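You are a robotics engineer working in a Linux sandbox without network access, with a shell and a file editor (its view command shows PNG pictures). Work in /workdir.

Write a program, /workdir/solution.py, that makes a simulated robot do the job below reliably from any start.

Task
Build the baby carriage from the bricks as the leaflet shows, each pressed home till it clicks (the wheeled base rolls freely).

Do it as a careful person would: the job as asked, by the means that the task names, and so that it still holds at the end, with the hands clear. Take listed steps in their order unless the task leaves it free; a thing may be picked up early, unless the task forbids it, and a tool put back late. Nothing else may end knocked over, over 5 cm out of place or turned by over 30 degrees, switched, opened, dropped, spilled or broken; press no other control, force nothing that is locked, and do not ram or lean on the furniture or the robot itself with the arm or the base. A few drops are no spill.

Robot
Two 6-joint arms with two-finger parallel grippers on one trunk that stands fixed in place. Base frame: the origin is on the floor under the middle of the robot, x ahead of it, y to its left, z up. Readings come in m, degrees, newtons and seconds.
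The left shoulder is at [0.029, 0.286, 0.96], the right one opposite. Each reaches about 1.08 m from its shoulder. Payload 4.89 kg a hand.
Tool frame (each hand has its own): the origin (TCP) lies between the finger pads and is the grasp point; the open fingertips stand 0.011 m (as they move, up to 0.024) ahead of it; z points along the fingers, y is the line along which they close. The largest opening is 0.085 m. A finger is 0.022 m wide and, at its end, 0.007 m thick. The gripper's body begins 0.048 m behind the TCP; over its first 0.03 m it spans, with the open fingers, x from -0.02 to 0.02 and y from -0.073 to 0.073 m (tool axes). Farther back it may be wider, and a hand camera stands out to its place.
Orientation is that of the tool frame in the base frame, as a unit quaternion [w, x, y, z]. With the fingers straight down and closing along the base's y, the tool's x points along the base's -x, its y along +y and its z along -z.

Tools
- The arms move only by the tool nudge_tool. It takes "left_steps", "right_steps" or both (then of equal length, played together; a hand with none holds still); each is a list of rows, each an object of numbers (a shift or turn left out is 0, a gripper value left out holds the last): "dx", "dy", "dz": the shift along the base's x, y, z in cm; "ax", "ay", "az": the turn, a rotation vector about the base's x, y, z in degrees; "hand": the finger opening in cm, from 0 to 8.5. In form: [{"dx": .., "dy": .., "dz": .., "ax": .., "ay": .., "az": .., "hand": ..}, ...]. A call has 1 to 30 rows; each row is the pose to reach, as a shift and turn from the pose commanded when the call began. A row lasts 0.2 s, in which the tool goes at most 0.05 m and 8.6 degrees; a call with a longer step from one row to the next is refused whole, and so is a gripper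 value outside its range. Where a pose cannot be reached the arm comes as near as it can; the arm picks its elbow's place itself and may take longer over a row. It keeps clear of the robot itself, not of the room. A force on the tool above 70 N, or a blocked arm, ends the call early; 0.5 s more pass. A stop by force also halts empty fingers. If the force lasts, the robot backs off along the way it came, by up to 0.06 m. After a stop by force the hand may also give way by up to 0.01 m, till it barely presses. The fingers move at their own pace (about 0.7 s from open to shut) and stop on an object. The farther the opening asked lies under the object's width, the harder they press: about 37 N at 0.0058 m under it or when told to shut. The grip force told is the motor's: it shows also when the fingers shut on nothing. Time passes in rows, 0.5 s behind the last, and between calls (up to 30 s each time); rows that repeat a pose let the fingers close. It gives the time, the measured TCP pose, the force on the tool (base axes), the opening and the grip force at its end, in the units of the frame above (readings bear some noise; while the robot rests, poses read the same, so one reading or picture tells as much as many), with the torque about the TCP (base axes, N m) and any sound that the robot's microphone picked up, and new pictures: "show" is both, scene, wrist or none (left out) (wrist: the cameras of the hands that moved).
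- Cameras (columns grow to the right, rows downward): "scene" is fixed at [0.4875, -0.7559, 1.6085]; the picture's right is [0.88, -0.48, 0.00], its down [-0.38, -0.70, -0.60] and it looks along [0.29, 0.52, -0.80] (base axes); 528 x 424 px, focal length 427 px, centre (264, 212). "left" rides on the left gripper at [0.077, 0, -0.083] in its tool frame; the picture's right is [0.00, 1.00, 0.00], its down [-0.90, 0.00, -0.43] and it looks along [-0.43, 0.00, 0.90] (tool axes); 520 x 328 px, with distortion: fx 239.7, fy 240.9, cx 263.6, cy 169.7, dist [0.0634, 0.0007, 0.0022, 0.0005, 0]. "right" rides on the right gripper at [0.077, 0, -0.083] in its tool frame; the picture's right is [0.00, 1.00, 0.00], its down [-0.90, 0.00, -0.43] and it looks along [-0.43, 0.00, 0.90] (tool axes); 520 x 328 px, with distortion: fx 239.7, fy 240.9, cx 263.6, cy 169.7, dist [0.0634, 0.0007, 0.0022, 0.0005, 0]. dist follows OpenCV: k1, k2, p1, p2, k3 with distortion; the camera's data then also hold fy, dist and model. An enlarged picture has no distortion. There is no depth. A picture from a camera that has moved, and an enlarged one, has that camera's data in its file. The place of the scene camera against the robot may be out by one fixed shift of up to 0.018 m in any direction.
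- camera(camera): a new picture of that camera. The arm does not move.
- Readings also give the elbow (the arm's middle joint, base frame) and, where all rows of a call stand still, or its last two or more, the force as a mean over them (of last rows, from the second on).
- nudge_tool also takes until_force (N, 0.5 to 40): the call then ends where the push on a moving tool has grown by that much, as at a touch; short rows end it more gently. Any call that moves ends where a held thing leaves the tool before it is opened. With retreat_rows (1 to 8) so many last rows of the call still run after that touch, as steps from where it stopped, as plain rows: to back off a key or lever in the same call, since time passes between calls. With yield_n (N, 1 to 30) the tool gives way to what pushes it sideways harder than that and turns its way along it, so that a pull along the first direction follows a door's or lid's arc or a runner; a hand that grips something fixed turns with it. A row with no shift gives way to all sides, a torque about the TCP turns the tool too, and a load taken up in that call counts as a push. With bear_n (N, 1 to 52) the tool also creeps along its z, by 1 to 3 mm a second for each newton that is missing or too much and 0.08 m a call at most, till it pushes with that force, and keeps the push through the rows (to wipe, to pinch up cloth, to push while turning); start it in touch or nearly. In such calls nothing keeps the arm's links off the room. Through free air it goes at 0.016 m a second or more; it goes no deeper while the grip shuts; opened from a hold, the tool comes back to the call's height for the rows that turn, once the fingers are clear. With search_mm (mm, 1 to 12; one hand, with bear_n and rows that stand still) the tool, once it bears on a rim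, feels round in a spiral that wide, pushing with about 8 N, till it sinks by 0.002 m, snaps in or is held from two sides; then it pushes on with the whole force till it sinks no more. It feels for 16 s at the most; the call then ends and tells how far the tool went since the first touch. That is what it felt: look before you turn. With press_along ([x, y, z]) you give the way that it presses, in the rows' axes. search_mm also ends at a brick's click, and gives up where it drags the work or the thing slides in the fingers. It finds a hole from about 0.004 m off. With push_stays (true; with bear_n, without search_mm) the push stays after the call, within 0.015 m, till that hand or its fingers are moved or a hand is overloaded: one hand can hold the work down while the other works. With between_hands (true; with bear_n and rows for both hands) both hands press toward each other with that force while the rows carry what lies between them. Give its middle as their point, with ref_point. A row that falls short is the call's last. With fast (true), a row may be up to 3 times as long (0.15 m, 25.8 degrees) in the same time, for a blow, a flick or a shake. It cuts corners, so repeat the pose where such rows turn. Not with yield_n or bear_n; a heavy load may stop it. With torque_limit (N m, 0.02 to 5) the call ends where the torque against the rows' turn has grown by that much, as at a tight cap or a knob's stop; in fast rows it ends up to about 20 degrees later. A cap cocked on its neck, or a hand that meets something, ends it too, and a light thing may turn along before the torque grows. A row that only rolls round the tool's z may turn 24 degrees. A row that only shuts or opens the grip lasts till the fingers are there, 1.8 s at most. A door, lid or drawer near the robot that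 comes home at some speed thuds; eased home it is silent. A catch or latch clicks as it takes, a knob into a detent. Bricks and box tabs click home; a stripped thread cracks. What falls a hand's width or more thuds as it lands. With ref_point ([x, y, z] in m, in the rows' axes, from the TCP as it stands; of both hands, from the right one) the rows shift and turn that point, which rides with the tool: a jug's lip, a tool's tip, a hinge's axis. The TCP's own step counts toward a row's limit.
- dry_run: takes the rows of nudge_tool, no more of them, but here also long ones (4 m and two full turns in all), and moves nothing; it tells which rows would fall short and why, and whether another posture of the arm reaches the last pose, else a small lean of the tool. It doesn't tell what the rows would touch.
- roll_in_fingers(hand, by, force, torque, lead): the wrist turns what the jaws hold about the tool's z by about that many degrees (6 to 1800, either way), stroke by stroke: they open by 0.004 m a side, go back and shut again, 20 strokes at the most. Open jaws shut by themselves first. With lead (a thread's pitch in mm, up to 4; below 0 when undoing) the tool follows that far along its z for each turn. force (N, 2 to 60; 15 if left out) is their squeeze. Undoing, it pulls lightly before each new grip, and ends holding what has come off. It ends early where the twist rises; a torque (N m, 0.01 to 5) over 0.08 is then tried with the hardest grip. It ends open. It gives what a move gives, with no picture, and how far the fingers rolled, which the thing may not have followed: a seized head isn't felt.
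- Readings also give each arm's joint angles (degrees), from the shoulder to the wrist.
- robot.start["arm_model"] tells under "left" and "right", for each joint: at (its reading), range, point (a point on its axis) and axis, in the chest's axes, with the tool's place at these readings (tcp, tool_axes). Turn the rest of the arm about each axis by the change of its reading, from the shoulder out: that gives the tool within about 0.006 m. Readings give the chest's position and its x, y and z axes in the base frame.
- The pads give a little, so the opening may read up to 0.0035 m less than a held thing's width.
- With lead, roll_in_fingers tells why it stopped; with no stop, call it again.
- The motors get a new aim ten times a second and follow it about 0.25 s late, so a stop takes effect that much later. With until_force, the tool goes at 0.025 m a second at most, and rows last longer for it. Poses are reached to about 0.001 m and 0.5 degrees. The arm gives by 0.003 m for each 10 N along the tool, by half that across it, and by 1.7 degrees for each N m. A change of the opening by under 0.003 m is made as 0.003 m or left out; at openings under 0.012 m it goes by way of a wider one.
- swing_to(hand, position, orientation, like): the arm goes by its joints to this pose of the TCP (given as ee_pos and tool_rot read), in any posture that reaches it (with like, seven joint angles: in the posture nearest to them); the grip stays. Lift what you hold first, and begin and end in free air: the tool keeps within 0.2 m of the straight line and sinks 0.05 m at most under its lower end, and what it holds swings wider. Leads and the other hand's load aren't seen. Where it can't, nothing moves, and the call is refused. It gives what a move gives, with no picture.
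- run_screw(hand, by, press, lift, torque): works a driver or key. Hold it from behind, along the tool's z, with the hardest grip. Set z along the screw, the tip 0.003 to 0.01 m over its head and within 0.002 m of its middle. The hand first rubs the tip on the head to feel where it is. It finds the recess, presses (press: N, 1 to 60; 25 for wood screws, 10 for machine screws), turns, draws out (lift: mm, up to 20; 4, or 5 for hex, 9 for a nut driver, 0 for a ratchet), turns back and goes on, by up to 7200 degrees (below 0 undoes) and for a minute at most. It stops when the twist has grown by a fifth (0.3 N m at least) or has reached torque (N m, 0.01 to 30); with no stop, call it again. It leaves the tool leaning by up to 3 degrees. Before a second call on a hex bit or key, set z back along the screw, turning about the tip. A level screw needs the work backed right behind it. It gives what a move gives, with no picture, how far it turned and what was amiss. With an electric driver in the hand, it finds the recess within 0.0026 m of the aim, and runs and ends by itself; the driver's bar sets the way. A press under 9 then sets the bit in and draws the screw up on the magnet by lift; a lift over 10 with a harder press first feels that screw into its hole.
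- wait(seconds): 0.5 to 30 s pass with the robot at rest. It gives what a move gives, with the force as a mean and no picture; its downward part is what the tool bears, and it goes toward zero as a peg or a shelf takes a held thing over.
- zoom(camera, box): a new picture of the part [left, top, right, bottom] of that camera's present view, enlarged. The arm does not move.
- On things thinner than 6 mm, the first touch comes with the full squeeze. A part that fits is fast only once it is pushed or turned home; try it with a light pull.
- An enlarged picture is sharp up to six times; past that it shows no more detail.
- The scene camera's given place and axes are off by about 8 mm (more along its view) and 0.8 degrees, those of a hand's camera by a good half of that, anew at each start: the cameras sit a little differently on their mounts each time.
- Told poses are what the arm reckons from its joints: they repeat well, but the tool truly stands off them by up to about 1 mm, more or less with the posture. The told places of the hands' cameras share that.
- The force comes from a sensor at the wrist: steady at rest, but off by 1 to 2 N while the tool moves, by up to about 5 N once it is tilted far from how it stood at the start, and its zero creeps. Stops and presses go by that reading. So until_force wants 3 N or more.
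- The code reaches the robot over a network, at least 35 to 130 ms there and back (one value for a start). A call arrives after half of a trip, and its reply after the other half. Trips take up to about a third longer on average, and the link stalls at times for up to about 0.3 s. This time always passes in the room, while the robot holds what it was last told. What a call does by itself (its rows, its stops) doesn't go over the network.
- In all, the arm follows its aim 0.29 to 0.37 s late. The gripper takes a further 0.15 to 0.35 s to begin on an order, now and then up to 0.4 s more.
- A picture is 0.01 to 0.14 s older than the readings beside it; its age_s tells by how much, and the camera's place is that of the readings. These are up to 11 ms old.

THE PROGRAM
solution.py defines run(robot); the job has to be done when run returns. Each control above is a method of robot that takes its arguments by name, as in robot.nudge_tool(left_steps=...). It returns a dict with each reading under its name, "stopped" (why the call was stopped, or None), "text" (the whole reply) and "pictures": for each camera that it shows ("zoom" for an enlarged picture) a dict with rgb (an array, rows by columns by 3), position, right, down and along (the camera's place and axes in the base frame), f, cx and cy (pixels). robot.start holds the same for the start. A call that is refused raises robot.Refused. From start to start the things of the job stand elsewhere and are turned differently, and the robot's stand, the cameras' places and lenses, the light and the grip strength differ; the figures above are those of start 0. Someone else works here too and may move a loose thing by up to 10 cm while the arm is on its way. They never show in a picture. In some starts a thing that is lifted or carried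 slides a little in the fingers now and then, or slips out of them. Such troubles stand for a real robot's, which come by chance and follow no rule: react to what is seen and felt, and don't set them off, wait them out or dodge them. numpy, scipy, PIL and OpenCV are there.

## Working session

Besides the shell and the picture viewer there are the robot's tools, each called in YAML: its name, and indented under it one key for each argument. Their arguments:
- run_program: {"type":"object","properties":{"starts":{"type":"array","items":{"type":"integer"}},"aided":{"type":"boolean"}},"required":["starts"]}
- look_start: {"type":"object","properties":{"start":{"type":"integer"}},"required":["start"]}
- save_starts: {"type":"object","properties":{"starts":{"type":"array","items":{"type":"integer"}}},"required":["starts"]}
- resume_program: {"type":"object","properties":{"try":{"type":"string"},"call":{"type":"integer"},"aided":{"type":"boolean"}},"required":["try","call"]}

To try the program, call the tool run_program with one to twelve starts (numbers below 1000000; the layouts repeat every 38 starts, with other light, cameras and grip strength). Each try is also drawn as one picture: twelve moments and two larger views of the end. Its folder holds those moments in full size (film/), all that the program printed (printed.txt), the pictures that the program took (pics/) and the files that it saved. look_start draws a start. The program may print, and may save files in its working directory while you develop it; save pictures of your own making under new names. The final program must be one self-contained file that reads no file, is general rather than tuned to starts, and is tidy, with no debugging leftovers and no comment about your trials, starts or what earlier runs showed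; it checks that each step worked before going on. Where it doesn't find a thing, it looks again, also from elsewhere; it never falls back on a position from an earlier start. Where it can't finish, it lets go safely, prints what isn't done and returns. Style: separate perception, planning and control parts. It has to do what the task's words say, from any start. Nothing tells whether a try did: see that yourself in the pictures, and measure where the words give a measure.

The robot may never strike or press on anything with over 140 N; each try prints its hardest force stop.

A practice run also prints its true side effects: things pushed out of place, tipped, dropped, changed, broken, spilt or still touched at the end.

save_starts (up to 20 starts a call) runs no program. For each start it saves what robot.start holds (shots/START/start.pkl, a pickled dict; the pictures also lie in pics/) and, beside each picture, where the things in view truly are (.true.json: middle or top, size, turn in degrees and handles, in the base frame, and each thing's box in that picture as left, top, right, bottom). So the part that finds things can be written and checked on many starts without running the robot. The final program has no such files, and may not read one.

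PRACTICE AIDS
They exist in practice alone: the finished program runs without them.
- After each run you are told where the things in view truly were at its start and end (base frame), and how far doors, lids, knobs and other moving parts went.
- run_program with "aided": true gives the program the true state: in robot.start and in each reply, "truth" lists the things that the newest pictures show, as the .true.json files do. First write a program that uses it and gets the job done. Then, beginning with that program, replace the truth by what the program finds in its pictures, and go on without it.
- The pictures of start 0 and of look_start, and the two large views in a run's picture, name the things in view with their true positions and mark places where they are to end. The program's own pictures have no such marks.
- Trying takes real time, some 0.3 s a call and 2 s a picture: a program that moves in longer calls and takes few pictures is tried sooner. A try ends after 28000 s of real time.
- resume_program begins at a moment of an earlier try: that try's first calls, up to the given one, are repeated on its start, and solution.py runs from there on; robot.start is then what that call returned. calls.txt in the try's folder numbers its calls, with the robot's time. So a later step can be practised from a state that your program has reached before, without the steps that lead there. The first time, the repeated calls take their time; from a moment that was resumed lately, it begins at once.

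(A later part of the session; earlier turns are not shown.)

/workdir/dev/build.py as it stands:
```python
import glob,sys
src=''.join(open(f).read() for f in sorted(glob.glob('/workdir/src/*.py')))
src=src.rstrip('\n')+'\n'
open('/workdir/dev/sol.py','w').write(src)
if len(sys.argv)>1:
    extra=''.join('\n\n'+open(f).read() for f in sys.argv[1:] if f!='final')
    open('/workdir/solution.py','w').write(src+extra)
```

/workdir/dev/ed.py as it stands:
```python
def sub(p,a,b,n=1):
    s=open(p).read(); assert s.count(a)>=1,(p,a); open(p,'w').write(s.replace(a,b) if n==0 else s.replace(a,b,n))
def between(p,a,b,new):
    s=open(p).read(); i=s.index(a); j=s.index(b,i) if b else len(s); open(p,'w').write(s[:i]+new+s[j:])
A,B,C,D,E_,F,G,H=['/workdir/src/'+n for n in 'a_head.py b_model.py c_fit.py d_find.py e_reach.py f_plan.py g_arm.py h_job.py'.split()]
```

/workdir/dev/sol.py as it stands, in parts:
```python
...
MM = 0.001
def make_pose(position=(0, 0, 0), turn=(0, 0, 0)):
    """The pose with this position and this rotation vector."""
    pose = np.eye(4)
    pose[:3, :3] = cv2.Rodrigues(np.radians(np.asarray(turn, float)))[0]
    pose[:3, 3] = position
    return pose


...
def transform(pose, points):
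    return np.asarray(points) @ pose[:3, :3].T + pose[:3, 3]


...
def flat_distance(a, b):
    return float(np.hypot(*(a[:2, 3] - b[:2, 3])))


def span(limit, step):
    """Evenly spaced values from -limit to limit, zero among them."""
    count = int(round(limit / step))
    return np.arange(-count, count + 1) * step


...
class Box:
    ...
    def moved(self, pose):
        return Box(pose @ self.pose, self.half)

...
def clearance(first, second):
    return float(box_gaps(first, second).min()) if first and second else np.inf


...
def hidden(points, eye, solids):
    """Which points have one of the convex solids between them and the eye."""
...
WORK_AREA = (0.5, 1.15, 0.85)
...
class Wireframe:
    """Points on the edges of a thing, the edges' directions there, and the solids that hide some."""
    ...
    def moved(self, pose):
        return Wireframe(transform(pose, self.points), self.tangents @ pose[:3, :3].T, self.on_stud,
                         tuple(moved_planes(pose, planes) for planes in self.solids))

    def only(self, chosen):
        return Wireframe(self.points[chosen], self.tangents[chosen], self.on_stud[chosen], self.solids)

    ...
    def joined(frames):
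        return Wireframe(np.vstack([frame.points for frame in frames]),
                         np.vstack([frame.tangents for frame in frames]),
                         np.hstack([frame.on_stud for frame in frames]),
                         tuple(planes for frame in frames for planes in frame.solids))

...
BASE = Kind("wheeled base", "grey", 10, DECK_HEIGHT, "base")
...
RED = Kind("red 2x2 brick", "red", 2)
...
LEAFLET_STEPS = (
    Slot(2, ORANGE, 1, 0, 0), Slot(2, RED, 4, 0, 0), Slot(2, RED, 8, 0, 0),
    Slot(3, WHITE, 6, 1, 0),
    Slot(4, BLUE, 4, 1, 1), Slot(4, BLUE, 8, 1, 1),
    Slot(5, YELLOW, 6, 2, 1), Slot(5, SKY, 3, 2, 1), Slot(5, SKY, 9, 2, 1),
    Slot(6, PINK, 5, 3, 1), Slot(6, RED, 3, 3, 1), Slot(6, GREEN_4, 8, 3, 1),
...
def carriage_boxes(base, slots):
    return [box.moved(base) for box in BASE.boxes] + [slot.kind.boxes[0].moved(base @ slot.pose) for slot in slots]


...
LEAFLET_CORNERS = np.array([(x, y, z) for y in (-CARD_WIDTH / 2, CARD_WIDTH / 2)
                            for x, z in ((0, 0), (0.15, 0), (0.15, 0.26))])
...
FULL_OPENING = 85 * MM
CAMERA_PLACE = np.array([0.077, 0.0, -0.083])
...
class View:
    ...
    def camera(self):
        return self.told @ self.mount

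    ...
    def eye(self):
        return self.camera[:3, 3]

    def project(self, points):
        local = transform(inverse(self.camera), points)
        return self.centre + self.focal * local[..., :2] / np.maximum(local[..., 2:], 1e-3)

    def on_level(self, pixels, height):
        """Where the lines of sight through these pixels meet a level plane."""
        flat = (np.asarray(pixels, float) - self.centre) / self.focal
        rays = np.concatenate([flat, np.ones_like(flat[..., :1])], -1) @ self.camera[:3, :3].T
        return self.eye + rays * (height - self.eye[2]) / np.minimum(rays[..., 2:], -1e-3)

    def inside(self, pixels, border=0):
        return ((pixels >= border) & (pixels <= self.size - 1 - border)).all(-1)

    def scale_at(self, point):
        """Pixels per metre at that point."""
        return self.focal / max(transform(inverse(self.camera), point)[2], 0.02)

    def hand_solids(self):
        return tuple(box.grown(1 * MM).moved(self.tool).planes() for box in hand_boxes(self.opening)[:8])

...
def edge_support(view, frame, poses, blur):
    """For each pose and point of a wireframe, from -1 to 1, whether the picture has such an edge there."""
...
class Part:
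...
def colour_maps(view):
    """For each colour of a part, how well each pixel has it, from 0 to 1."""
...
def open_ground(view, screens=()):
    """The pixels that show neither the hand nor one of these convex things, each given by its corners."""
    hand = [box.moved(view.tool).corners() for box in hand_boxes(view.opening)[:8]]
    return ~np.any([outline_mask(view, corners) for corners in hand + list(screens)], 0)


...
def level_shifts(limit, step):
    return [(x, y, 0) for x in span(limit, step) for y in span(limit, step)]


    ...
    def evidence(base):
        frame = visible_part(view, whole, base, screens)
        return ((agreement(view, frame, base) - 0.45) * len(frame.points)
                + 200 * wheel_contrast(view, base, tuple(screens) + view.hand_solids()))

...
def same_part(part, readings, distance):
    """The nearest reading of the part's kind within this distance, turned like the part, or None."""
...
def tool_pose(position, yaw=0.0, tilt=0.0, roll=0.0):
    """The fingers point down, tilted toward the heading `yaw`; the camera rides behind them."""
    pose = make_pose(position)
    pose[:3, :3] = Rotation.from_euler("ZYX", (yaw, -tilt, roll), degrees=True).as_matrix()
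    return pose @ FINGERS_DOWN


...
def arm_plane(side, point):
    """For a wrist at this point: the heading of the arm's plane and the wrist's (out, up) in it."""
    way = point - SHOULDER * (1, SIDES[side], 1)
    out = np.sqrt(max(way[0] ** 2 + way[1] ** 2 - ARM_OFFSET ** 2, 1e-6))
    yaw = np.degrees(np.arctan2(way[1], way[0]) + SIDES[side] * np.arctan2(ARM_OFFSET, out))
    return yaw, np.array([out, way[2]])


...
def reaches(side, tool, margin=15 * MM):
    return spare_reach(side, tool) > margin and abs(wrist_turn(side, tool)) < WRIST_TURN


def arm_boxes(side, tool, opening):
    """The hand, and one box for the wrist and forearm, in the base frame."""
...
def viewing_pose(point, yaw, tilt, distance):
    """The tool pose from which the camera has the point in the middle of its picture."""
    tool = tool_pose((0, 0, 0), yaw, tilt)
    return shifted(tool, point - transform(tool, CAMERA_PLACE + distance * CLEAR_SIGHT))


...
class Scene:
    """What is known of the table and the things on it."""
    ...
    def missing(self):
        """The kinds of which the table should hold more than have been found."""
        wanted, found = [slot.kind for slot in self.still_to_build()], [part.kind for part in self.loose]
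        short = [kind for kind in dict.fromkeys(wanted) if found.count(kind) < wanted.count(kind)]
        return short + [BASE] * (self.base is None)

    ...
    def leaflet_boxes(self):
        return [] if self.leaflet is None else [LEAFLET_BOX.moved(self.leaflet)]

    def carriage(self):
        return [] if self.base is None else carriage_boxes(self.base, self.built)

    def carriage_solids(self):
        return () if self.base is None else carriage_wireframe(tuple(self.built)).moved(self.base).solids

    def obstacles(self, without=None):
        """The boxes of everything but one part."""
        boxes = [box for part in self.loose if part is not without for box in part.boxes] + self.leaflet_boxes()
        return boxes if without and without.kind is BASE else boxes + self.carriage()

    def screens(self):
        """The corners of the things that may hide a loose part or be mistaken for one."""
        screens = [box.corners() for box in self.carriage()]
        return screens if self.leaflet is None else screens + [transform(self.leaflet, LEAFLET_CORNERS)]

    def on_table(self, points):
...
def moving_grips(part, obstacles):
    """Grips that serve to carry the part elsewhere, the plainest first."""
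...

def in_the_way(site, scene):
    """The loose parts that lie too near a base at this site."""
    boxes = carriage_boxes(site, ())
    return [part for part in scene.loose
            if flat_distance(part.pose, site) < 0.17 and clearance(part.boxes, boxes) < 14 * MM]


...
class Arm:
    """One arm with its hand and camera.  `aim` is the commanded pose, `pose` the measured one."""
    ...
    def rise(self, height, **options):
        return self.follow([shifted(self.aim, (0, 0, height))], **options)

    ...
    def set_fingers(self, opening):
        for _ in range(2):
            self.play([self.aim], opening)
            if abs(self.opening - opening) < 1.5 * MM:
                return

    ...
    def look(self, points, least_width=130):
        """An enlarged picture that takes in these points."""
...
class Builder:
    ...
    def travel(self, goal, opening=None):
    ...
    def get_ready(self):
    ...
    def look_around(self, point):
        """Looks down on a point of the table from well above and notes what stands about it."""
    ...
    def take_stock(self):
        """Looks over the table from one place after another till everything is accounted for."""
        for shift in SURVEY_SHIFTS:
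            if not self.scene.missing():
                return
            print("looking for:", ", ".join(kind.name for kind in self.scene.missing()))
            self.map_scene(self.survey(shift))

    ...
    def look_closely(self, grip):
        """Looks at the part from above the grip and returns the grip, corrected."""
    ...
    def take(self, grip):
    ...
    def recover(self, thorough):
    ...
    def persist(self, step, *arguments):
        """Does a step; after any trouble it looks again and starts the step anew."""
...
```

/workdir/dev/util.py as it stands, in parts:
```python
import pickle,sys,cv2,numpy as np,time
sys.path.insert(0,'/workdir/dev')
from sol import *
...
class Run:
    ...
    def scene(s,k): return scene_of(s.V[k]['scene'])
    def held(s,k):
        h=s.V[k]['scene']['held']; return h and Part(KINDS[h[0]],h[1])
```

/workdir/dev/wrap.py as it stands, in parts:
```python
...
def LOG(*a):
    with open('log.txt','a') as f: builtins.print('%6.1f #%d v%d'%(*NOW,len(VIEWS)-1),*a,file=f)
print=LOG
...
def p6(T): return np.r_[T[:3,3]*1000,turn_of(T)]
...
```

```bash
cd /workdir && python3 - <<'E'
import pickle
s=pickle.load(open('shots/0/start.pkl','rb'))
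m=s['arm_model']['left']
print(m.keys() if isinstance(m,dict) else type(m))
for j in (m['joints'] if 'joints' in m else m): print(j)
print({k:v for k,v in m.items() if k!='joints'})
E
grep -h -o "heard: [a-z ,]*" runs/019*/moves.txt | sort | uniq -c; grep -h "trouble: the .* slipped\|not in the fingers" runs/01[3-9]*/log.txt | wc -l
```

```text
dict_keys(['at', 'range', 'point', 'axis', 'slides', 'tcp', 'tool_axes'])
at
range
point
axis
slides
tcp
tool_axes
{'at': [13.16, 4.12, 0.0, 94.91, 99.03, 90.0, 13.19], 'range': [[-170.0, 170.0], [-95.0, 112.0], [0.0, 0.0], [2.0, 164.0], [-66.0, 273.0], [-170.0, 170.0], [-175.0, 175.0]], 'point': [[0.06, 0.42, 0.0], [0.0286, 0.2856, 0.0], [0.0286, 0.2856, 0.0], [0.0882, 0.4062, 0.4239], [0.4651, 0.3181, 0.3624], [0.4362, 0.1944, 0.3624], [0.5336, 0.1716, 0.2623]], 'axis': [[0.0, 0.0, -1.0], [0.2277, 0.9737, 0.0], [0.0, 0.0, 0.0], [0.2277, 0.9737, 0.0], [-0.2277, -0.9737, 0.0], [0.9737, -0.2277, -0.0001], [0.0001, -0.0001, 1.0]], 'slides': [False, False, False, False, False, False, False], 'tcp': [0.5336, 0.1716, 0.1203], 'tool_axes': [[-1.0, -0.0005, 0.0001], [-0.0005, 1.0, 0.0001], [-0.0001, 0.0001, -1.0]]}
    182 heard: click
      1 heard: thud
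5
```

```bash
cd /workdir && cat > src/d_stray.py <<'E'


# =============================================================================
# Perception: a part that has fallen and may lie any way up
# =============================================================================

LOOKALIKES = {"sky": ("blue",), "blue": ("sky",), "orange": ("yellow", "red"), "yellow": ("orange",),
              "red": ("orange", "pink"), "pink": ("red",), "black": ("grey",)}
SIGHT_LINES = Rotation.create_group("I").apply([(0.2, 0.3, 0.93), (0.1, -0.2, 0.97)] @ np.eye(3)[None]
                                               ).reshape(-1, 3)
E
cat > src/d_stray.py <<'E'


# =============================================================================
# Perception: a part that has fallen and may lie any way up
# =============================================================================

LOOKALIKES = {"sky": ("blue",), "blue": ("sky",), "orange": ("yellow", "red"), "yellow": ("orange",),
              "red": ("orange", "pink"), "pink": ("red",), "black": ("grey",)}
SIGHT_LINES = Rotation.random(150, random_state=0).apply((0, 0, 1))
QUARTER_TURNS = np.array([make_pose(turn=turn) for turn in Rotation.create_group("O").as_rotvec(degrees=True)])


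def stray_colour(view, kind, scene):
    """Per pixel: 1 at this kind's colour, -1 at other colours, 0 where a known thing may account for it."""
    colours = (kind.colour, *LOOKALIKES.get(kind.colour, ()))
    known = [part.corners for part in scene.loose + scene.members() if part.kind.colour in colours]
    if kind.colour in ("black", "white"):
        known += scene.screens()[1:5] if scene.base is not None else []
    free = open_ground(view, known + scene.leaflet_screens()).astype(np.uint8)
    coloured = colour_maps(view)[kind.colour] > 0.3
    return np.where(coloured, cv2.erode(free, np.ones((5, 5), np.uint8)), -1.0 * open_ground(view)).astype(np.float32)


def stray_spots(views, kind, scene):
    """The points at which the views show a patch of this kind's colour that is not accounted for, largest first."""
    spots = []
    for view in views:
        patches = cv2.morphologyEx((stray_colour(view, kind, scene) > 0).astype(np.uint8), cv2.MORPH_OPEN,
                                   np.ones((5, 5), np.uint8))
        _, _, statistics, middles = cv2.connectedComponentsWithStats(patches)
        for area, middle in zip(statistics[1:, cv2.CC_STAT_AREA], middles[1:]):
            ray = np.array([view.on_level(middle, scene.table + height) for height in np.arange(0.01, 0.18, 0.005)])
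            point = ray[np.argmin(hidden(ray, view.eye, scene.carriage_solids()))]
            share = area / view.scale_at(point) ** 2 / (kind.length * kind.width)
            if 0.12 < share < 2.2 and WORK_AREA[0] < point[0] < WORK_AREA[1] and abs(point[1]) < WORK_AREA[2]:
                spots.append((abs(np.log(share)), point))
    chosen = []
    for _, point in sorted(spots, key=lambda spot: spot[0]):
        if all(np.linalg.norm(point - other) > 35 * MM for other in chosen):
            chosen.append(point)
    return chosen


def stray_centre(views, colours, point, scene):
    """The middle of the space about this point that all views show in the part's colour."""
    grid = np.array(list(itertools.product(span(60 * MM, 4 * MM), span(60 * MM, 4 * MM), np.arange(6, 180, 4) * MM)))
    grid += (*point[:2], scene.table)
    grid = grid[grid[:, 2] < point[2] + 60 * MM]
    votes = np.zeros(len(grid))
    for view, colour in zip(views, colours):
        pixels = view.project(grid)
        x, y = np.clip(pixels, 0, view.size - 1).astype(int).T
        seen = view.inside(pixels) & ~hidden(grid, view.eye, scene.bulk_solids())
        votes += cv2.GaussianBlur(colour, (0, 0), 5 * MM * view.scale_at(point))[y, x] * seen
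    best = grid[votes.argmax()]
    return grid[(votes >= votes.max() - 0.15 * abs(votes.max())) & (np.linalg.norm(grid - best, axis=1) < 50 * MM)].mean(0)


class StrayFit:
    """Rates poses of one part by the edges and colours of several views."""

    def __init__(self, views, colours, kind, scene):
        self.views, self.kind, self.table = views, kind, scene.table
        self.colours = [cv2.dilate(colour, np.ones((7, 7), np.uint8)) for colour in colours]
        self.solids = scene.bulk_solids()
        body, studs = kind.wireframe.only(~kind.wireframe.on_stud), kind.wireframe.only(kind.wireframe.on_stud)
        self.frame = Wireframe.joined([part.only(slice(None, None, 1 + len(part.points) // most))
                                       for part, most in ((body, 130), (studs, 70))])
        self.facing = np.array([~hidden(self.frame.points, kind.middle + 0.25 * line, kind.wireframe.solids)
                                for line in SIGHT_LINES])

    def scores(self, poses, slack):
        points = self.frame.points @ poses[:, :3, :3].swapaxes(1, 2) + poses[:, None, :3, 3]
        total = 0
        for view, colour in zip(self.views, self.colours):
            eyes = np.einsum("pi,pij->pj", view.eye - points.mean(1), poses[:, :3, :3])
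            pixels = view.project(points)
            x, y = np.moveaxis(np.clip(pixels, 0, view.size - 1).astype(int), -1, 0)
            seen = self.facing[(eyes @ SIGHT_LINES.T).argmax(1)] & view.inside(pixels)
            seen &= points @ (0, 0, 0) + self.depth_limit(view)[y, x] > np.linalg.norm(points - view.eye, axis=-1)
            support = edge_support(view, self.frame, poses, slack * view.scale_at(points[0, 0]) / 2)
            total += (np.where(colour[y, x] < 0, -0.7, support - 0.25 + 0.15 * colour[y, x]) * seen).sum(1)
        sunk = np.maximum(self.table - points[..., 2].min(1), 0)
        return total / (len(self.views) * len(self.frame.points)) - 10 * sunk
E
echo
```

```text
(no output)
```

```bash
cd /workdir && cat > src/d_stray.py <<'E'


# =============================================================================
# Perception: a part that has fallen and may lie any way up
# =============================================================================

LOOKALIKES = {"sky": ("blue",), "blue": ("sky",), "orange": ("yellow", "red"), "yellow": ("orange",),
              "red": ("orange", "pink"), "pink": ("red",), "black": ("grey",)}
SIGHT_LINES = Rotation.random(200, random_state=0).apply((0, 0, 1))
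QUARTER_TURNS = Rotation.create_group("O")
LEAST_STRAY_SCORE = 0.1


def stray_colour(view, kind, scene):
    """Per pixel: 1 at this kind's colour, -1 at other colours, 0 where a known thing may account for it."""
    colours = (kind.colour, *LOOKALIKES.get(kind.colour, ()))
    known = [corners for part in scene.loose + scene.members() if part.kind.colour in colours
             for corners in ([box.corners() for box in part.boxes] if part.kind is BASE else [part.corners])]
    free = cv2.erode(open_ground(view, known + scene.leaflet_screens()).astype(np.uint8), np.ones((5, 5), np.uint8))
    return np.where(colour_maps(view)[kind.colour] > 0.3, free, -1.0 * open_ground(view)).astype(np.float32)


def stray_spots(views, kind, scene):
    """The points at which the views show a patch of this kind's colour that is not accounted for, likeliest first."""
    spots = []
    for view in views:
        mask = (stray_colour(view, kind, scene) > 0).astype(np.uint8)
        patches = cv2.morphologyEx(mask, cv2.MORPH_OPEN, np.ones((5, 5), np.uint8))
        _, _, statistics, middles = cv2.connectedComponentsWithStats(patches)
        for area, middle in zip(statistics[1:, cv2.CC_STAT_AREA], middles[1:]):
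            ray = np.array([view.on_level(middle, scene.table + height) for height in np.arange(0.01, 0.18, 0.005)])
            point = ray[np.argmin(hidden(ray, view.eye, scene.carriage_solids()))]
            share = area / view.scale_at(point) ** 2 / (kind.length * kind.width)
            if 0.12 < share < 2.5 and WORK_AREA[0] < point[0] < WORK_AREA[1] and abs(point[1]) < WORK_AREA[2]:
                spots.append((abs(np.log(share)), point))
    chosen = []
    for _, point in sorted(spots, key=lambda spot: spot[0]):
        if all(np.linalg.norm(point - other) > 35 * MM for other in chosen):
            chosen.append(point)
    return chosen


def depth_map(view, solids):
    """Per pixel, how far the line of sight goes till it meets one of the convex solids."""
    pixels = np.dstack(np.meshgrid(*(np.arange(0, size, 2) for size in view.size)))
    rays = view.rays(pixels)
    rays /= np.linalg.norm(rays, axis=-1, keepdims=True)
    depth = np.full(rays.shape[:2], 9.0)
    for planes in solids:
        along = rays @ planes[:, :3].T + 1e-12
        crossing = (planes[:, 3] - planes[:, :3] @ view.eye) / along
        enter, leave = np.where(along < 0, crossing, 0).max(-1), np.where(along > 0, crossing, 9).min(-1)
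        depth = np.where(enter < leave, np.minimum(depth, enter), depth)
    return depth.repeat(2, 0).repeat(2, 1)


class StrayFit:
    """Finds the pose of one part from the colours and edges of several views of it."""

    def __init__(self, views, kind, scene):
        self.views, self.kind, self.table = views, kind, scene.table
        solids = tuple(planes for part in scene.members() for planes in part.kind.body.moved(part.pose).solids)
        self.depths = [depth_map(view, solids + view.hand_solids()) for view in views]
        self.colours = [stray_colour(view, kind, scene) for view in views]
        body, studs = kind.wireframe.only(~kind.wireframe.on_stud), kind.wireframe.only(kind.wireframe.on_stud)
        self.frame = Wireframe.joined([edges.only(slice(None, None, 1 + len(edges.points) // most))
                                       for edges, most in ((body, 130), (studs, 70))])
        self.facing = np.array([~hidden(self.frame.points, kind.middle + 0.25 * line, kind.wireframe.solids)
                                for line in SIGHT_LINES])
        self.random = np.random.default_rng(0)

    def sample(self, points, maps):
        """For each view, its map's values at the points, and which of them are in plain sight."""
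        for view, depth, values in zip(self.views, self.depths, maps):
            pixels = view.project(points)
            x, y = np.moveaxis(np.clip(pixels, 0, view.size - 1).astype(int), -1, 0)
            unhidden = np.linalg.norm(points - view.eye, axis=-1) < depth[y, x] + 1 * MM
            yield view, values[y, x], view.inside(pixels) & unhidden

    def centre(self, near):
        """The middle of the space about this point that all views show in the part's colour."""
        steps = span(56 * MM, 4 * MM)
        grid = near + np.array(list(itertools.product(steps, repeat=3)))
        grid = grid[grid[:, 2] > self.table + 3 * MM]
        maps = [cv2.GaussianBlur(colour, (0, 0), 4 * MM * view.scale_at(near))
                for view, colour in zip(self.views, self.colours)]
        votes = sum(values * seen for _, values, seen in self.sample(grid, maps))
        close = np.linalg.norm(grid - grid[votes.argmax()], axis=1) < self.kind.length
        return grid[close & (votes >= votes.max() - 0.2 * abs(votes.max()))].mean(0)

    def poses(self, turns, centres):
        poses = np.tile(np.eye(4), (len(turns), 1, 1))
        poses[:, :3, :3], poses[:, :3, 3] = turns.as_matrix(), centres - turns.apply(self.kind.middle)
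        return poses

    def scores(self, turns, centres, slack):
        poses = self.poses(turns, centres)
        points = self.frame.points @ poses[:, :3, :3].swapaxes(1, 2) + poses[:, None, :3, 3]
        scale = self.views[0].scale_at(centres[0])
        maps = [cv2.dilate(colour, np.ones((2 * int(slack * scale) + 3,) * 2, np.uint8)) for colour in self.colours]
        total = 0
        for view, colour, seen in self.sample(points, maps):
            seen &= self.facing[(turns.inv().apply(view.eye - centres) @ SIGHT_LINES.T).argmax(1)]
            support = edge_support(view, self.frame, poses, slack * scale / 2)
            total += (np.where(colour < 0, -0.7, support - 0.35 + 0.15 * colour) * seen).sum(1)
        sunk = np.maximum(self.table - points[..., 2].min(1), 0)
        return total / (len(self.views) * len(self.frame.points)) - 10 * sunk

    def climb(self, turns, centres, slacks, keep, tries=40):
        """Improves the best of these poses by smaller and smaller random steps."""
        for slack, count in zip(slacks, keep):
            best = np.argsort(-self.scores(turns, centres, slack))[:count]
            size = np.tile(np.r_[0, self.random.uniform(0.2, 1, tries - 1)], len(best))[:, None] * slack
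            steps = self.random.normal(size=(len(size), 6)) * size
            turns = Rotation.from_rotvec(steps[:, :3] / (0.6 * self.kind.width)) * turns[best.repeat(tries)]
            centres = centres[best.repeat(tries)] + steps[:, 3:]
            chosen = self.scores(turns, centres, slack).reshape(-1, tries).argmax(1) + tries * np.arange(len(best))
            turns, centres = turns[chosen], centres[chosen]
        return turns, centres

    def find(self, near):
        """The part near this point, with its score as evidence."""
        resting = Rotation.concatenate([Rotation.from_euler("z", yaw, degrees=True) * QUARTER_TURNS
                                        for yaw in range(0, 90, 6)] * 6)
        turns = Rotation.concatenate([resting, Rotation.random(3000, random_state=1)])
        centres = self.centre(near) + self.random.normal(size=(len(turns), 3)) * (2 * MM, 2 * MM, 5 * MM)
        turns, centres = self.climb(turns, centres, np.array([4, 3, 3, 2, 2, 1.5]) * MM, (60, 40, 30, 20, 10, 2))
        flipped = Rotation.concatenate([turns[index] * QUARTER_TURNS for index in range(len(turns))])
        turns, centres = self.climb(flipped, centres.repeat(len(QUARTER_TURNS), 0),
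                                    np.array([3, 2.5, 2, 1.5, 1.5, 1, 1, 0.7, 0.7]) * MM, (24, 20, 16, 12, 8, 6, 4, 3, 2))
        scores = self.scores(turns, centres, 0.7 * MM)
        return Part(self.kind, self.poses(turns, centres)[scores.argmax()], scores.max())
E
cat > /tmp/p.py <<'E'
import sys; sys.path.insert(0,'/workdir/dev')
from ed import *
sub(C,'''    def on_level(self, pixels, height):
        """Where the lines of sight through these pixels meet a level plane."""
        flat = (np.asarray(pixels, float) - self.centre) / self.focal
        rays = np.concatenate([flat, np.ones_like(flat[..., :1])], -1) @ self.camera[:3, :3].T
''','''    def rays(self, pixels):
        flat = (np.asarray(pixels, float) - self.centre) / self.focal
        return np.concatenate([flat, np.ones_like(flat[..., :1])], -1) @ self.camera[:3, :3].T

    def on_level(self, pixels, height):
        """Where the lines of sight through these pixels meet a level plane."""
        rays = self.rays(pixels)
''')
sub(F,'''    def carriage(self):
        return [] if self.base is None else carriage_boxes(self.base, self.built)
''','''    def leaflet_screens(self):
        return [] if self.leaflet is None else [transform(self.leaflet, LEAFLET_CORNERS)]

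    def members(self):
        """The base and the parts on it."""
        if self.base is None:
            return []
        return [Part(BASE, self.base)] + [Part(slot.kind, self.base @ slot.pose) for slot in self.built]

    def carriage(self):
        return [box for part in self.members() for box in part.boxes]
''')
sub(F,'''        screens = [box.corners() for box in self.carriage()]
        return screens if self.leaflet is None else screens + [transform(self.leaflet, LEAFLET_CORNERS)]
''','''        return [box.corners() for box in self.carriage()] + self.leaflet_screens()
''')
sub(F,'''def in_the_way(site''','''def poses_round(side, point, scene):
    """Tool poses from which the camera sees a point from different sides."""
    poses, solids = [], [box.planes() for box in scene.leaflet_boxes()]
    for turn in (-135, -70, 0, 70, 135):
        yaw = arm_plane(side, point)[0] + turn
        choices = (viewing_pose(point, yaw, tilt, distance) for tilt in (12, 0, 25, -12, 40) for distance in (0.21, 0.26, 0.32))
        poses += itertools.islice((pose for pose in choices if reaches(side, pose)
                                   and not hidden(point[None], transform(pose, CAMERA_PLACE), solids)[0]
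                                   and clearance(arm_boxes(side, pose, FULL_OPENING), scene.obstacles()) > 25 * MM), 1)
    return poses


def in_the_way(site''')
E
python3 /tmp/p.py; cat > dev/e11.py <<'E'
# drop parts on purpose, then look at them from round about
_rng=np.random.default_rng(7)
def main(b):
    global _rng
    _rng=np.random.default_rng(int(b.arms['left'].pose[0,3]*1e4))
    b.get_ready(); b.take_stock(); b.persist(b.prepare_site); sc=b.scene
    n=int(_rng.choice([3,4,7,9]))
    for slot in LEAFLET_STEPS[:n]: b.persist(b.add,slot)
    done=0
    for part in sorted(sc.loose,key=lambda p:flat_distance(p.pose,sc.base)):
        try:
            part=same_part(part,sc.loose,0.02)
            g=part and next(moving_grips(part,sc.obstacles(without=part)),None)
            if not g: continue
            b.take(b.look_closely(g)); arm=b.working
            if done%3==2:
                pt=transform(sc.base,(_rng.uniform(-.07,.07),_rng.uniform(-.04,.04),0)); pt[2]=max(x.corners()[:,2].max() for x in sc.carriage())+0.06
                if not reaches(arm.side,tool_pose(pt)): pt=part.centre+(0,0,.08)
            else: pt=part.centre+(0,0,_rng.uniform(.06,.09))
            for _ in range(20):
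                T=tool_pose(pt,arm_plane(arm.side,pt)[0]+_rng.uniform(-120,120),_rng.uniform(-75,50)*(1 if done%3<2 else .6),_rng.uniform(-35,35))
                if reaches(arm.side,T) and clearance(arm_boxes(arm.side,T,.085),sc.obstacles())>.015 and min(x.corners()[:,2].min() for x in arm_boxes(arm.side,T,.085))>sc.table+.03: break
            else: T=tool_pose(pt)
            b.travel(T); kind=b.held.kind; arm.set_fingers(.085); b.held=None; arm.rise(.03)
            b.look_around(pt); k0=len(VIEWS)-1
            p=np.r_[pt[:2],sc.table]; view=arm.look(p+np.array(level_shifts(0.13,0.13)))
            spots=stray_spots([view],kind,sc)
            if kind not in sc.missing(): LOG('UPRIGHT',kind.name); done+=1; continue
            if not spots: LOG('NOSPOT',kind.name); done+=1; continue
            k1=len(VIEWS)
            for pose in poses_round(arm.side,spots[0],sc):
                b.travel(pose); arm.look(spots[0]+np.array(level_shifts(.055,.055)))
            LOG('STRAY',kind.name.replace(' ','_'),k1,len(VIEWS),*spots[0]); done+=1
            views=[unspy(v) for v in RAW[k1:]]
            f=StrayFit(views,kind,sc).find(spots[0]); LOG('   fit',p6(f.pose),f.evidence); STRAYS.append(f)
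        except Trouble as t:
            LOG('trouble',t); b.recover(False)
RAW=[]; STRAYS=[]; unspy=lambda v:v
_z2=Arm.zoom
def _z3(self,box):
    v=_z2(self,box); RAW.append(v); return v
Arm.zoom=_z3
_obs=Scene.obstacles
Scene.obstacles=lambda self,without=None: _obs(self,without)+[x for s in STRAYS for x in s.boxes]
E
python3 dev/build.py dev/wrap.py dev/e11.py && python3 - <<'E'
import sys; sys.path.insert(0,'/workdir/dev')
from util import *
R=Run('019_start50'); v=R.view(106); sc=R.scene(106)
s=stray_spots([v],RED,sc); print(s)
t=time.time(); f=StrayFit([v],RED,sc).find(s[0]); print(f.pose,f.evidence,time.time()-t)
print(len(poses_round('left',s[0],sc)),len(poses_round('right',s[0],sc)))
E
```

```text
[array([ 0.774, -0.149,  0.75 ])]
[[ 0.141  0.959  0.246  0.767]
 [ 0.2    0.216 -0.956 -0.147]
 [-0.97   0.184 -0.161  0.775]
 [ 0.     0.     0.     1.   ]] 0.2651553452014923 0.9724361896514893
5 5
```

run_program:
  starts: [72,73,74,75,76,77]

```text
start 72: the program ran to its end; ended at 798 s after 444 calls; force stops 0; side effects: none; picture: runs/021_start72/film.png
truly, at the start (base frame, m): grey wheeled base middle [0.935, -0.098, 0.758], turned -67.0 degrees; red two-by-two brick middle [0.95, -0.434, 0.752], turned 8.0 degrees; red two-by-two brick middle [0.808, -0.248, 0.752], turned 121.0 degrees; orange round brick middle [0.629, 0.079, 0.752], turned 138.0 degrees; white two-by-six building plate middle [0.758, -0.372, 0.745], turned 99.0 degrees; blue two-by-four brick middle [0.668, 0.321, 0.752], turned 142.0 degrees; blue two-by-four brick middle [0.795, -0.094, 0.752], turned 165.0 degrees; light blue two-by-two brick middle [0.719, -0.015, 0.752], turned -80.0 degrees; yellow two-by-four brick middle [0.92, 0.1, 0.752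], turned 116.0 degrees; light blue two-by-two brick middle [0.702, -0.466, 0.752], turned 103.0 degrees; pink two-by-two building plate middle [0.727, 0.058, 0.745], turned -5.0 degrees; red two-by-two brick middle [0.798, 0.039, 0.752], turned 64.0 degrees; light green two-by-four brick middle [0.868, 0.251, 0.752], turned 27.0 degrees; red two-by-two brick middle [0.728, -0.179, 0.752], turned 111.0 degrees; light green two-by-three brick middle [0.627, 0.23, 0.752], turned -78.0 degrees; light green two-by-two sloped brick middle [0.836, -0.346, 0.752], turned -77.0 degrees
truly, at the end (base frame, m): grey wheeled base middle [0.701, -0.061, 0.758], turned -89.0 degrees; red two-by-two brick middle [0.99, -0.533, 0.756], turned -32.0 degrees; red two-by-two brick middle [0.7, -0.013, 0.784], turned -179.0 degrees; orange round brick middle [0.701, -0.125, 0.784], turned 1.0 degrees; white two-by-six building plate middle [0.78, -0.329, 0.745], turned -72.0 degrees; blue two-by-four brick middle [0.677, 0.306, 0.752], turned -131.0 degrees; blue two-by-four brick middle [0.811, -0.086, 0.752], turned 103.0 degrees; light blue two-by-two brick middle [0.85, -0.091, 0.756], turned 19.0 degrees; yellow two-by-four brick middle [0.92, 0.1, 0.752], turned 116.0 degrees; light blue two-by-two brick middle [0.663, -0.478, 0.752], turned 112.0 degrees; pink two-by-two building plate middle [0.756, -0.067, 0.745], turned -156.0 degrees; red two-by-two brick middle [0.701, -0.077, 0.784], turned 1.0 degrees; light green two-by-four brick middle [0.737, 0.095, 0.752], turned -150.0 degrees; light green two-by-three brick middle [0.614, -0.09, 0.752], turned -89.0 degrees; light green two-by-two sloped brick middle [0.833, -0.379, 0.752], turned 0.0 degrees; black two-by-four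 brick middle [0.741, 0.243, 0.752], turned 158.0 degrees

start 73: the program did not end by itself; ended at 682 s after 372 calls; force stops 0; side effects: none; picture: runs/021_start73/film.png
truly, at the start (base frame, m): grey wheeled base middle [0.85, 0.053, 0.758], turned 146.0 degrees; red two-by-two brick middle [0.635, -0.326, 0.752], turned 113.0 degrees; red two-by-two brick middle [0.704, 0.069, 0.752], turned -83.0 degrees; orange round brick middle [0.706, 0.142, 0.752], turned -68.0 degrees; white two-by-six building plate middle [0.788, -0.189, 0.745], turned -83.0 degrees; blue two-by-four brick middle [0.986, 0.21, 0.752], turned -118.0 degrees; blue two-by-four brick middle [0.912, -0.316, 0.752], turned -126.0 degrees; light blue two-by-two brick middle [0.854, 0.195, 0.752], turned -46.0 degrees; yellow two-by-four brick middle [1.06, 0.225, 0.752], turned -122.0 degrees; light blue two-by-two brick middle [0.671, -0.102, 0.752], turned -7.0 degrees; pink two-by-two building plate middle [0.769, 0.519, 0.745], turned -121.0 degrees; red two-by-two brick middle [0.857, 0.392, 0.752], turned -167.0 degrees; light green two-by-four brick middle [0.709, 0.303, 0.752], turned -140.0 degrees; red two-by-two brick middle [0.814, -0.324, 0.752], turned -135.0 degrees; light green two-by-three brick middle [0.631, 0.039, 0.752], turned 0.0 degrees; light green two-by-two sloped brick middle [0.823, -0.075, 0.752], turned -172.0 degrees
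truly, at the end (base frame, m): grey wheeled base middle [0.762, -0.018, 0.758], turned 61.0 degrees; red two-by-two brick middle [0.8, -0.151, 0.755], turned -51.0 degrees; red two-by-two brick middle [0.785, 0.024, 0.784], turned -29.0 degrees; orange round brick middle [0.731, -0.074, 0.784], turned 151.0 degrees; white two-by-six building plate middle [0.791, -0.18, 0.745], turned 166.0 degrees; blue two-by-four brick middle [0.672, -0.005, 0.752], turned -80.0 degrees; blue two-by-four brick middle [0.878, -0.271, 0.752], turned 127.0 degrees; light blue two-by-two brick middle [0.848, 0.21, 0.752], turned -55.0 degrees; yellow two-by-four brick middle [1.06, 0.225, 0.752], turned -122.0 degrees; light blue two-by-two brick middle [0.809, -0.043, 0.756], turned 112.0 degrees; pink two-by-two building plate middle [0.769, 0.519, 0.745], turned -121.0 degrees; red two-by-two brick middle [0.754, -0.032, 0.784], turned 61.0 degrees; light green two-by-four brick middle [0.656, 0.29, 0.752], turned -74.0 degrees; red two-by-two brick middle [0.819, -0.322, 0.756], turned 93.0 degrees; light green two-by-three brick middle [0.713, 0.023, 0.752], turned -156.0 degrees; light green two-by-two sloped brick middle [0.84, -0.037, 0.746], turned -47.0 degrees

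start 74: the program ran to its end; ended at 839 s after 458 calls; force stops 1, the hardest at 245 N; side effects: none; picture: runs/021_start74/film.png
truly, at the start (base frame, m): grey wheeled base middle [0.916, -0.174, 0.758], turned 49.0 degrees; red two-by-two brick middle [0.829, -0.555, 0.752], turned 49.0 degrees; red two-by-two brick middle [0.781, -0.125, 0.752], turned 68.0 degrees; orange round brick middle [0.647, 0.238, 0.752], turned 68.0 degrees; white two-by-six building plate middle [0.795, -0.39, 0.745], turned -102.0 degrees; blue two-by-four brick middle [0.832, 0.175, 0.752], turned 171.0 degrees; blue two-by-four brick middle [0.696, -0.246, 0.752], turned 127.0 degrees; light blue two-by-two brick middle [1.01, 0.14, 0.752], turned -47.0 degrees; yellow two-by-four brick middle [0.799, 0.258, 0.752], turned -142.0 degrees; light blue two-by-two brick middle [0.72, -0.616, 0.752], turned 175.0 degrees; pink two-by-two building plate middle [0.668, 0.06, 0.745], turned -97.0 degrees; red two-by-two brick middle [0.904, 0.104, 0.752], turned -101.0 degrees; light green two-by-four brick middle [0.77, 0.065, 0.752], turned -44.0 degrees; red two-by-two brick middle [0.676, -0.34, 0.752], turned -120.0 degrees; light green two-by-three brick middle [0.67, 0.156, 0.752], turned 141.0 degrees; light green two-by-two sloped brick middle [0.731, -0.457, 0.752], turned -64.0 degrees
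truly, at the end (base frame, m): grey wheeled base middle [0.72, -0.08, 0.758], turned 59.0 degrees; red two-by-two brick middle [0.866, -0.123, 0.756], turned -71.0 degrees; orange round brick middle [0.687, -0.135, 0.784], turned -31.0 degrees; white two-by-six building plate middle [0.729, -0.067, 0.797], turned -121.0 degrees; blue two-by-four brick middle [0.712, -0.094, 0.809], turned 59.0 degrees; blue two-by-four brick middle [0.745, -0.039, 0.809], turned -121.0 degrees; light blue two-by-two brick middle [0.753, -0.025, 0.828], turned -121.0 degrees; yellow two-by-four brick middle [0.729, -0.067, 0.829], turned -121.0 degrees; pink two-by-two building plate middle [0.624, -0.237, 0.745], turned 41.0 degrees; red two-by-two brick middle [0.931, -0.135, 0.756], turned 64.0 degrees; light green two-by-four brick middle [0.765, 0.005, 0.756], turned -27.0 degrees; light green two-by-three brick middle [0.754, 0.148, 0.756], turned -55.0 degrees; light green two-by-two sloped brick middle [0.702, -0.41, 0.752], turned 104.0 degrees; black two-by-four brick middle [1.005, 0.041, 0.752], turned 15.0 degrees; light green two-by-three sloped brick middle [0.813, -0.035, 0.753], turned 111.0 degrees; toy wheel middle [0.721, -0.157, 0.754], turned to 11.6 degrees (shut 0.0, open 360.0)
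truly, parts that move: toy wheel turns from 0 (shut) to 360 (open) degrees: 11.6 at the start, 11.6 to 11.6 on the way, 11.6 at the end

start 75: the program did not end by itself; ended at 557 s after 331 calls; force stops 0; side effects: pram on the floor; picture: runs/021_start75/film.png
truly, at the start (base frame, m): grey wheeled base middle [0.714, -0.092, 0.758], turned -3.0 degrees; red two-by-two brick middle [0.622, -0.368, 0.752], turned -27.0 degrees; red two-by-two brick middle [0.764, 0.12, 0.752], turned 52.0 degrees; orange round brick middle [0.748, 0.299, 0.752], turned 175.0 degrees; white two-by-six building plate middle [0.923, -0.199, 0.745], turned -115.0 degrees; blue two-by-four brick middle [0.842, 0.113, 0.752], turned -125.0 degrees; blue two-by-four brick middle [0.676, -0.197, 0.752], turned 158.0 degrees; light blue two-by-two brick middle [0.745, 0.385, 0.752], turned -2.0 degrees; yellow two-by-four brick middle [0.648, 0.273, 0.752], turned -122.0 degrees; light blue two-by-two brick middle [0.744, -0.275, 0.752], turned -104.0 degrees; pink two-by-two building plate middle [0.765, 0.189, 0.745], turned -170.0 degrees; red two-by-two brick middle [0.879, 0.235, 0.752], turned -8.0 degrees; light green two-by-four brick middle [0.932, 0.006, 0.752], turned -38.0 degrees; red two-by-two brick middle [0.856, -0.3, 0.752], turned 70.0 degrees; light green two-by-three brick middle [0.777, 0.467, 0.752], turned -143.0 degrees; light green two-by-two sloped brick middle [0.678, -0.468, 0.752], turned -155.0 degrees
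truly, at the end (base frame, m): grey wheeled base middle [0.72, -0.079, 0.758], turned -105.0 degrees; red two-by-two brick middle [-0.227, 0.571, 0.016], turned 110.0 degrees; orange round brick middle [0.704, -0.14, 0.784], turned 75.0 degrees; white two-by-six building plate middle [0.849, -0.054, 0.745], turned -136.0 degrees; blue two-by-four brick middle [0.823, 0.056, 0.752], turned -101.0 degrees; blue two-by-four brick middle [0.695, -0.185, 0.752], turned 133.0 degrees; light blue two-by-two brick middle [0.745, 0.385, 0.752], turned -2.0 degrees; yellow two-by-four brick middle [0.598, 0.353, 0.756], turned 153.0 degrees; light blue two-by-two brick middle [0.803, -0.217, 0.752], turned -118.0 degrees; pink two-by-two building plate middle [0.755, 0.178, 0.745], turned -168.0 degrees; red two-by-two brick middle [0.64, 0.026, 0.752], turned -104.0 degrees; red two-by-two brick middle [0.733, -0.032, 0.784], turned 165.0 degrees; light green two-by-three brick middle [0.777, 0.467, 0.752], turned -143.0 degrees; light green two-by-two sloped brick middle [0.678, -0.468, 0.752], turned -155.0 degrees; black two-by-four brick middle [0.976, 0.084, 0.756], turned 44.0 degrees; light green two-by-three sloped brick middle [0.677, 0.081, 0.746], turned 36.0 degrees

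start 76: the program ran to its end; ended at 736 s after 428 calls; force stops 0; side effects: none; picture: runs/021_start76/film.png
truly, at the start (base frame, m): grey wheeled base middle [0.855, -0.144, 0.758], turned -145.0 degrees; red two-by-two brick middle [0.919, -0.408, 0.752], turned 99.0 degrees; red two-by-two brick middle [0.761, -0.513, 0.752], turned -14.0 degrees; orange round brick middle [0.791, 0.134, 0.752], turned 101.0 degrees; white two-by-six building plate middle [0.819, -0.313, 0.745], turned -156.0 degrees; blue two-by-four brick middle [0.906, 0.229, 0.752], turned -32.0 degrees; blue two-by-four brick middle [0.936, -0.293, 0.752], turned 47.0 degrees; light blue two-by-two brick middle [0.676, -0.108, 0.752], turned -153.0 degrees; yellow two-by-four brick middle [0.803, 0.015, 0.752], turned 74.0 degrees; light blue two-by-two brick middle [0.896, -0.517, 0.752], turned 69.0 degrees; pink two-by-two building plate middle [0.69, -0.02, 0.745], turned 178.0 degrees; red two-by-two brick middle [0.687, 0.043, 0.752], turned 93.0 degrees; light green two-by-four brick middle [0.695, 0.202, 0.752], turned 103.0 degrees; red two-by-two brick middle [0.686, -0.593, 0.752], turned 93.0 degrees; light green two-by-three brick middle [0.819, 0.2, 0.752], turned 154.0 degrees; light green two-by-two sloped brick middle [0.8, -0.621, 0.752], turned 7.0 degrees
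truly, at the end (base frame, m): grey wheeled base middle [0.763, -0.059, 0.758], turned -119.0 degrees; red two-by-two brick middle [0.629, -0.055, 0.752], turned 158.0 degrees; red two-by-two brick middle [0.755, -0.073, 0.784], turned -119.0 degrees; orange round brick middle [0.731, -0.115, 0.784], turned -29.0 degrees; white two-by-six building plate middle [0.83, -0.303, 0.745], turned -67.0 degrees; blue two-by-four brick middle [0.906, 0.229, 0.752], turned -32.0 degrees; blue two-by-four brick middle [0.968, -0.315, 0.752], turned -21.0 degrees; light blue two-by-two brick middle [0.75, -0.282, 0.756], turned -47.0 degrees; yellow two-by-four brick middle [0.653, 0.075, 0.752], turned 81.0 degrees; light blue two-by-two brick middle [0.854, -0.577, 0.752], turned -55.0 degrees; pink two-by-two building plate middle [0.692, -0.02, 0.745], turned -128.0 degrees; red two-by-two brick middle [0.786, -0.017, 0.784], turned 151.0 degrees; light green two-by-four brick middle [0.75, 0.217, 0.752], turned 92.0 degrees; red two-by-two brick middle [0.774, -0.05, 0.805], turned 85.0 degrees; light green two-by-three brick middle [0.709, -0.008, 0.757], turned -129.0 degrees; light green two-by-two sloped brick middle [0.768, -0.652, 0.756], turned 34.0 degrees

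start 77: the program ran to its end; ended at 773 s after 413 calls; force stops 0; side effects: none; picture: runs/021_start77/film.png
truly, at the start (base frame, m): grey wheeled base middle [0.878, -0.209, 0.758], turned -96.0 degrees; red two-by-two brick middle [0.634, -0.283, 0.752], turned -68.0 degrees; red two-by-two brick middle [0.74, -0.318, 0.752], turned -2.0 degrees; orange round brick middle [0.791, 0.557, 0.752], turned -45.0 degrees; white two-by-six building plate middle [0.894, -0.063, 0.745], turned 132.0 degrees; blue two-by-four brick middle [0.885, 0.079, 0.752], turned -64.0 degrees; blue two-by-four brick middle [0.637, -0.072, 0.752], turned 162.0 degrees; light blue two-by-two brick middle [0.838, 0.268, 0.752], turned -41.0 degrees; yellow two-by-four brick middle [0.709, 0.08, 0.752], turned -6.0 degrees; light blue two-by-two brick middle [0.774, -0.463, 0.752], turned 9.0 degrees; pink two-by-two building plate middle [0.881, 0.179, 0.745], turned 167.0 degrees; red two-by-two brick middle [0.801, 0.034, 0.752], turned 105.0 degrees; light green two-by-four brick middle [1.017, 0.346, 0.752], turned 149.0 degrees; red two-by-two brick middle [0.73, -0.058, 0.752], turned 140.0 degrees; light green two-by-three brick middle [0.818, 0.197, 0.752], turned -28.0 degrees; light green two-by-two sloped brick middle [0.696, -0.498, 0.752], turned 169.0 degrees
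truly, at the end (base frame, m): grey wheeled base middle [0.704, -0.138, 0.758], turned -135.0 degrees; red two-by-two brick middle [0.17, -0.052, 0.062], turned -125.0 degrees; red two-by-two brick middle [0.692, -0.149, 0.784], turned -135.0 degrees; orange round brick middle [0.658, -0.183, 0.784], turned 135.0 degrees; white two-by-six building plate middle [0.715, -0.126, 0.796], turned -135.0 degrees; blue two-by-four brick middle [0.606, -0.089, 0.752], turned -81.0 degrees; blue two-by-four brick middle [0.677, -0.087, 0.752], turned -150.0 degrees; light blue two-by-two brick middle [0.829, 0.288, 0.752], turned 138.0 degrees; yellow two-by-four brick middle [0.697, 0.053, 0.757], turned -69.0 degrees; light blue two-by-two brick middle [0.792, -0.396, 0.756], turned -31.0 degrees; pink two-by-two building plate middle [0.957, 0.196, 0.745], turned 27.0 degrees; red two-by-two brick middle [0.871, 0.031, 0.752], turned 32.0 degrees; light green two-by-four brick middle [0.673, -0.051, 0.763], turned 17.0 degrees; red two-by-two brick middle [0.738, -0.104, 0.784], turned -135.0 degrees; light green two-by-three brick middle [0.807, 0.17, 0.752], turned 72.0 degrees; light green two-by-two sloped brick middle [0.681, -0.016, 0.757], turned 15.0 degrees
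```

```bash
cd /workdir; tail -3 runs/021_start73/printed.txt runs/021_start75/printed.txt | cut -c1-200; grep -n -i "above\|blocked\|70 N" runs/021_start74/moves.txt | cut -c1-420; grep -v "press\|offset\|moving" runs/021_start74/log.txt | cut -c1-200 | head -30
```

```text
 409.5 #237 v59 trouble: the light blue 2x2 brick slipped out of the fingers
 555.6 #320 v78 STRAY red_2x2_brick 74 79 0.8692059396066089 -0.12236743622318261 0.7502
 555.6 #320 v78    fit [ 857.21 -129.88  755.75  -35.16   84.47   34.75] 0.34979600581457104
 615.5 #346 v86 STRAY green_2x3_slope 82 87 0.8167052157166974 -0.034104368651468826 0.7502
 615.5 #346 v86    fit [ 820.45  -29.82  761.98  -95.01 -124.04   63.88] 0.32633090163970846
 649.4 #361 v89 UPRIGHT pink 2x2 plate
 692.5 #385 v97 STRAY green_2x4_brick 93 98 0.7865016361551362 -0.013875616471859961 0.7502
 692.5 #385 v97    fit [ 817.89  -22.88  766.46  -78.16 -115.8    69.12] -0.017388776869046607
 746.3 #410 v105 STRAY green_2x3_brick 101 106 0.7612529807899204 0.14822184697279908 0.7502
 746.3 #410 v105    fit [764.35 154.75 756.47  82.19 -42.17 -42.9 ] 0.34111806750297546
 780.8 #428 v110 STRAY red_2x2_brick 109 111 0.8720804377900846 -0.12615430599584512 0.7502
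 780.8 #428 v110    fit [ 859.31 -130.67  756.54 -100.41  -42.42 -101.17] 0.35786476731300354
 806.2 #442 v113 UPRIGHT black 2x4 brick
 838.0 #458 v116 UPRIGHT green 2x2 slope
 838.0 #458 v116 built 9 cpu 101tail: option used in invalid context -- 3
```

```bash
cd /workdir && for s in 73 75; do tail -n3 runs/021_start$s/printed.txt | cut -c1-200; done; grep -o "stopped in row[^;]*" runs/021_start74/moves.txt | sed 's/row [0-9]*//' | sort | uniq -c; grep -v "as much as was asked" runs/021_start74/moves.txt | grep "stopped" | cut -c1-330; grep -i "force\|N\b" runs/021_start74/printed.txt | head
```

```text
      6 stopped in  (left hand): the force on the tool changed by as much as was asked
      1 stopped in  (left hand): the force on the tool passed its limit at 245 N (the readings are from after the']
      7 stopped in  (right hand): the force on the tool changed by as much as was asked
      1 stopped in  (right hand): the held thing left the tool
 409.5 #237 r 17 [  -3.38   47.77    7.02    0.      0.   -116.09]  [0.6894, -0.179, 0.8736] F [0.2, 0.2, -0.2] w 0.0 17.9 ['heard: thud', 'stopped in row 16 (right hand): the held thing left the tool; the commanded pose is now the measured one']
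 718.6 #395 l 1 [0.  0.  0.  0.  0.  0.  8.5]  [0.7568, 0.1674, 0.8558] F [39.0, -1.1, -10.3] w 0.078 0.1 ['stops so far: 1, the hardest at 245 N', 'stopped in row 1 (left hand): the force on the tool passed its limit at 245 N (the readings are from after the']
```

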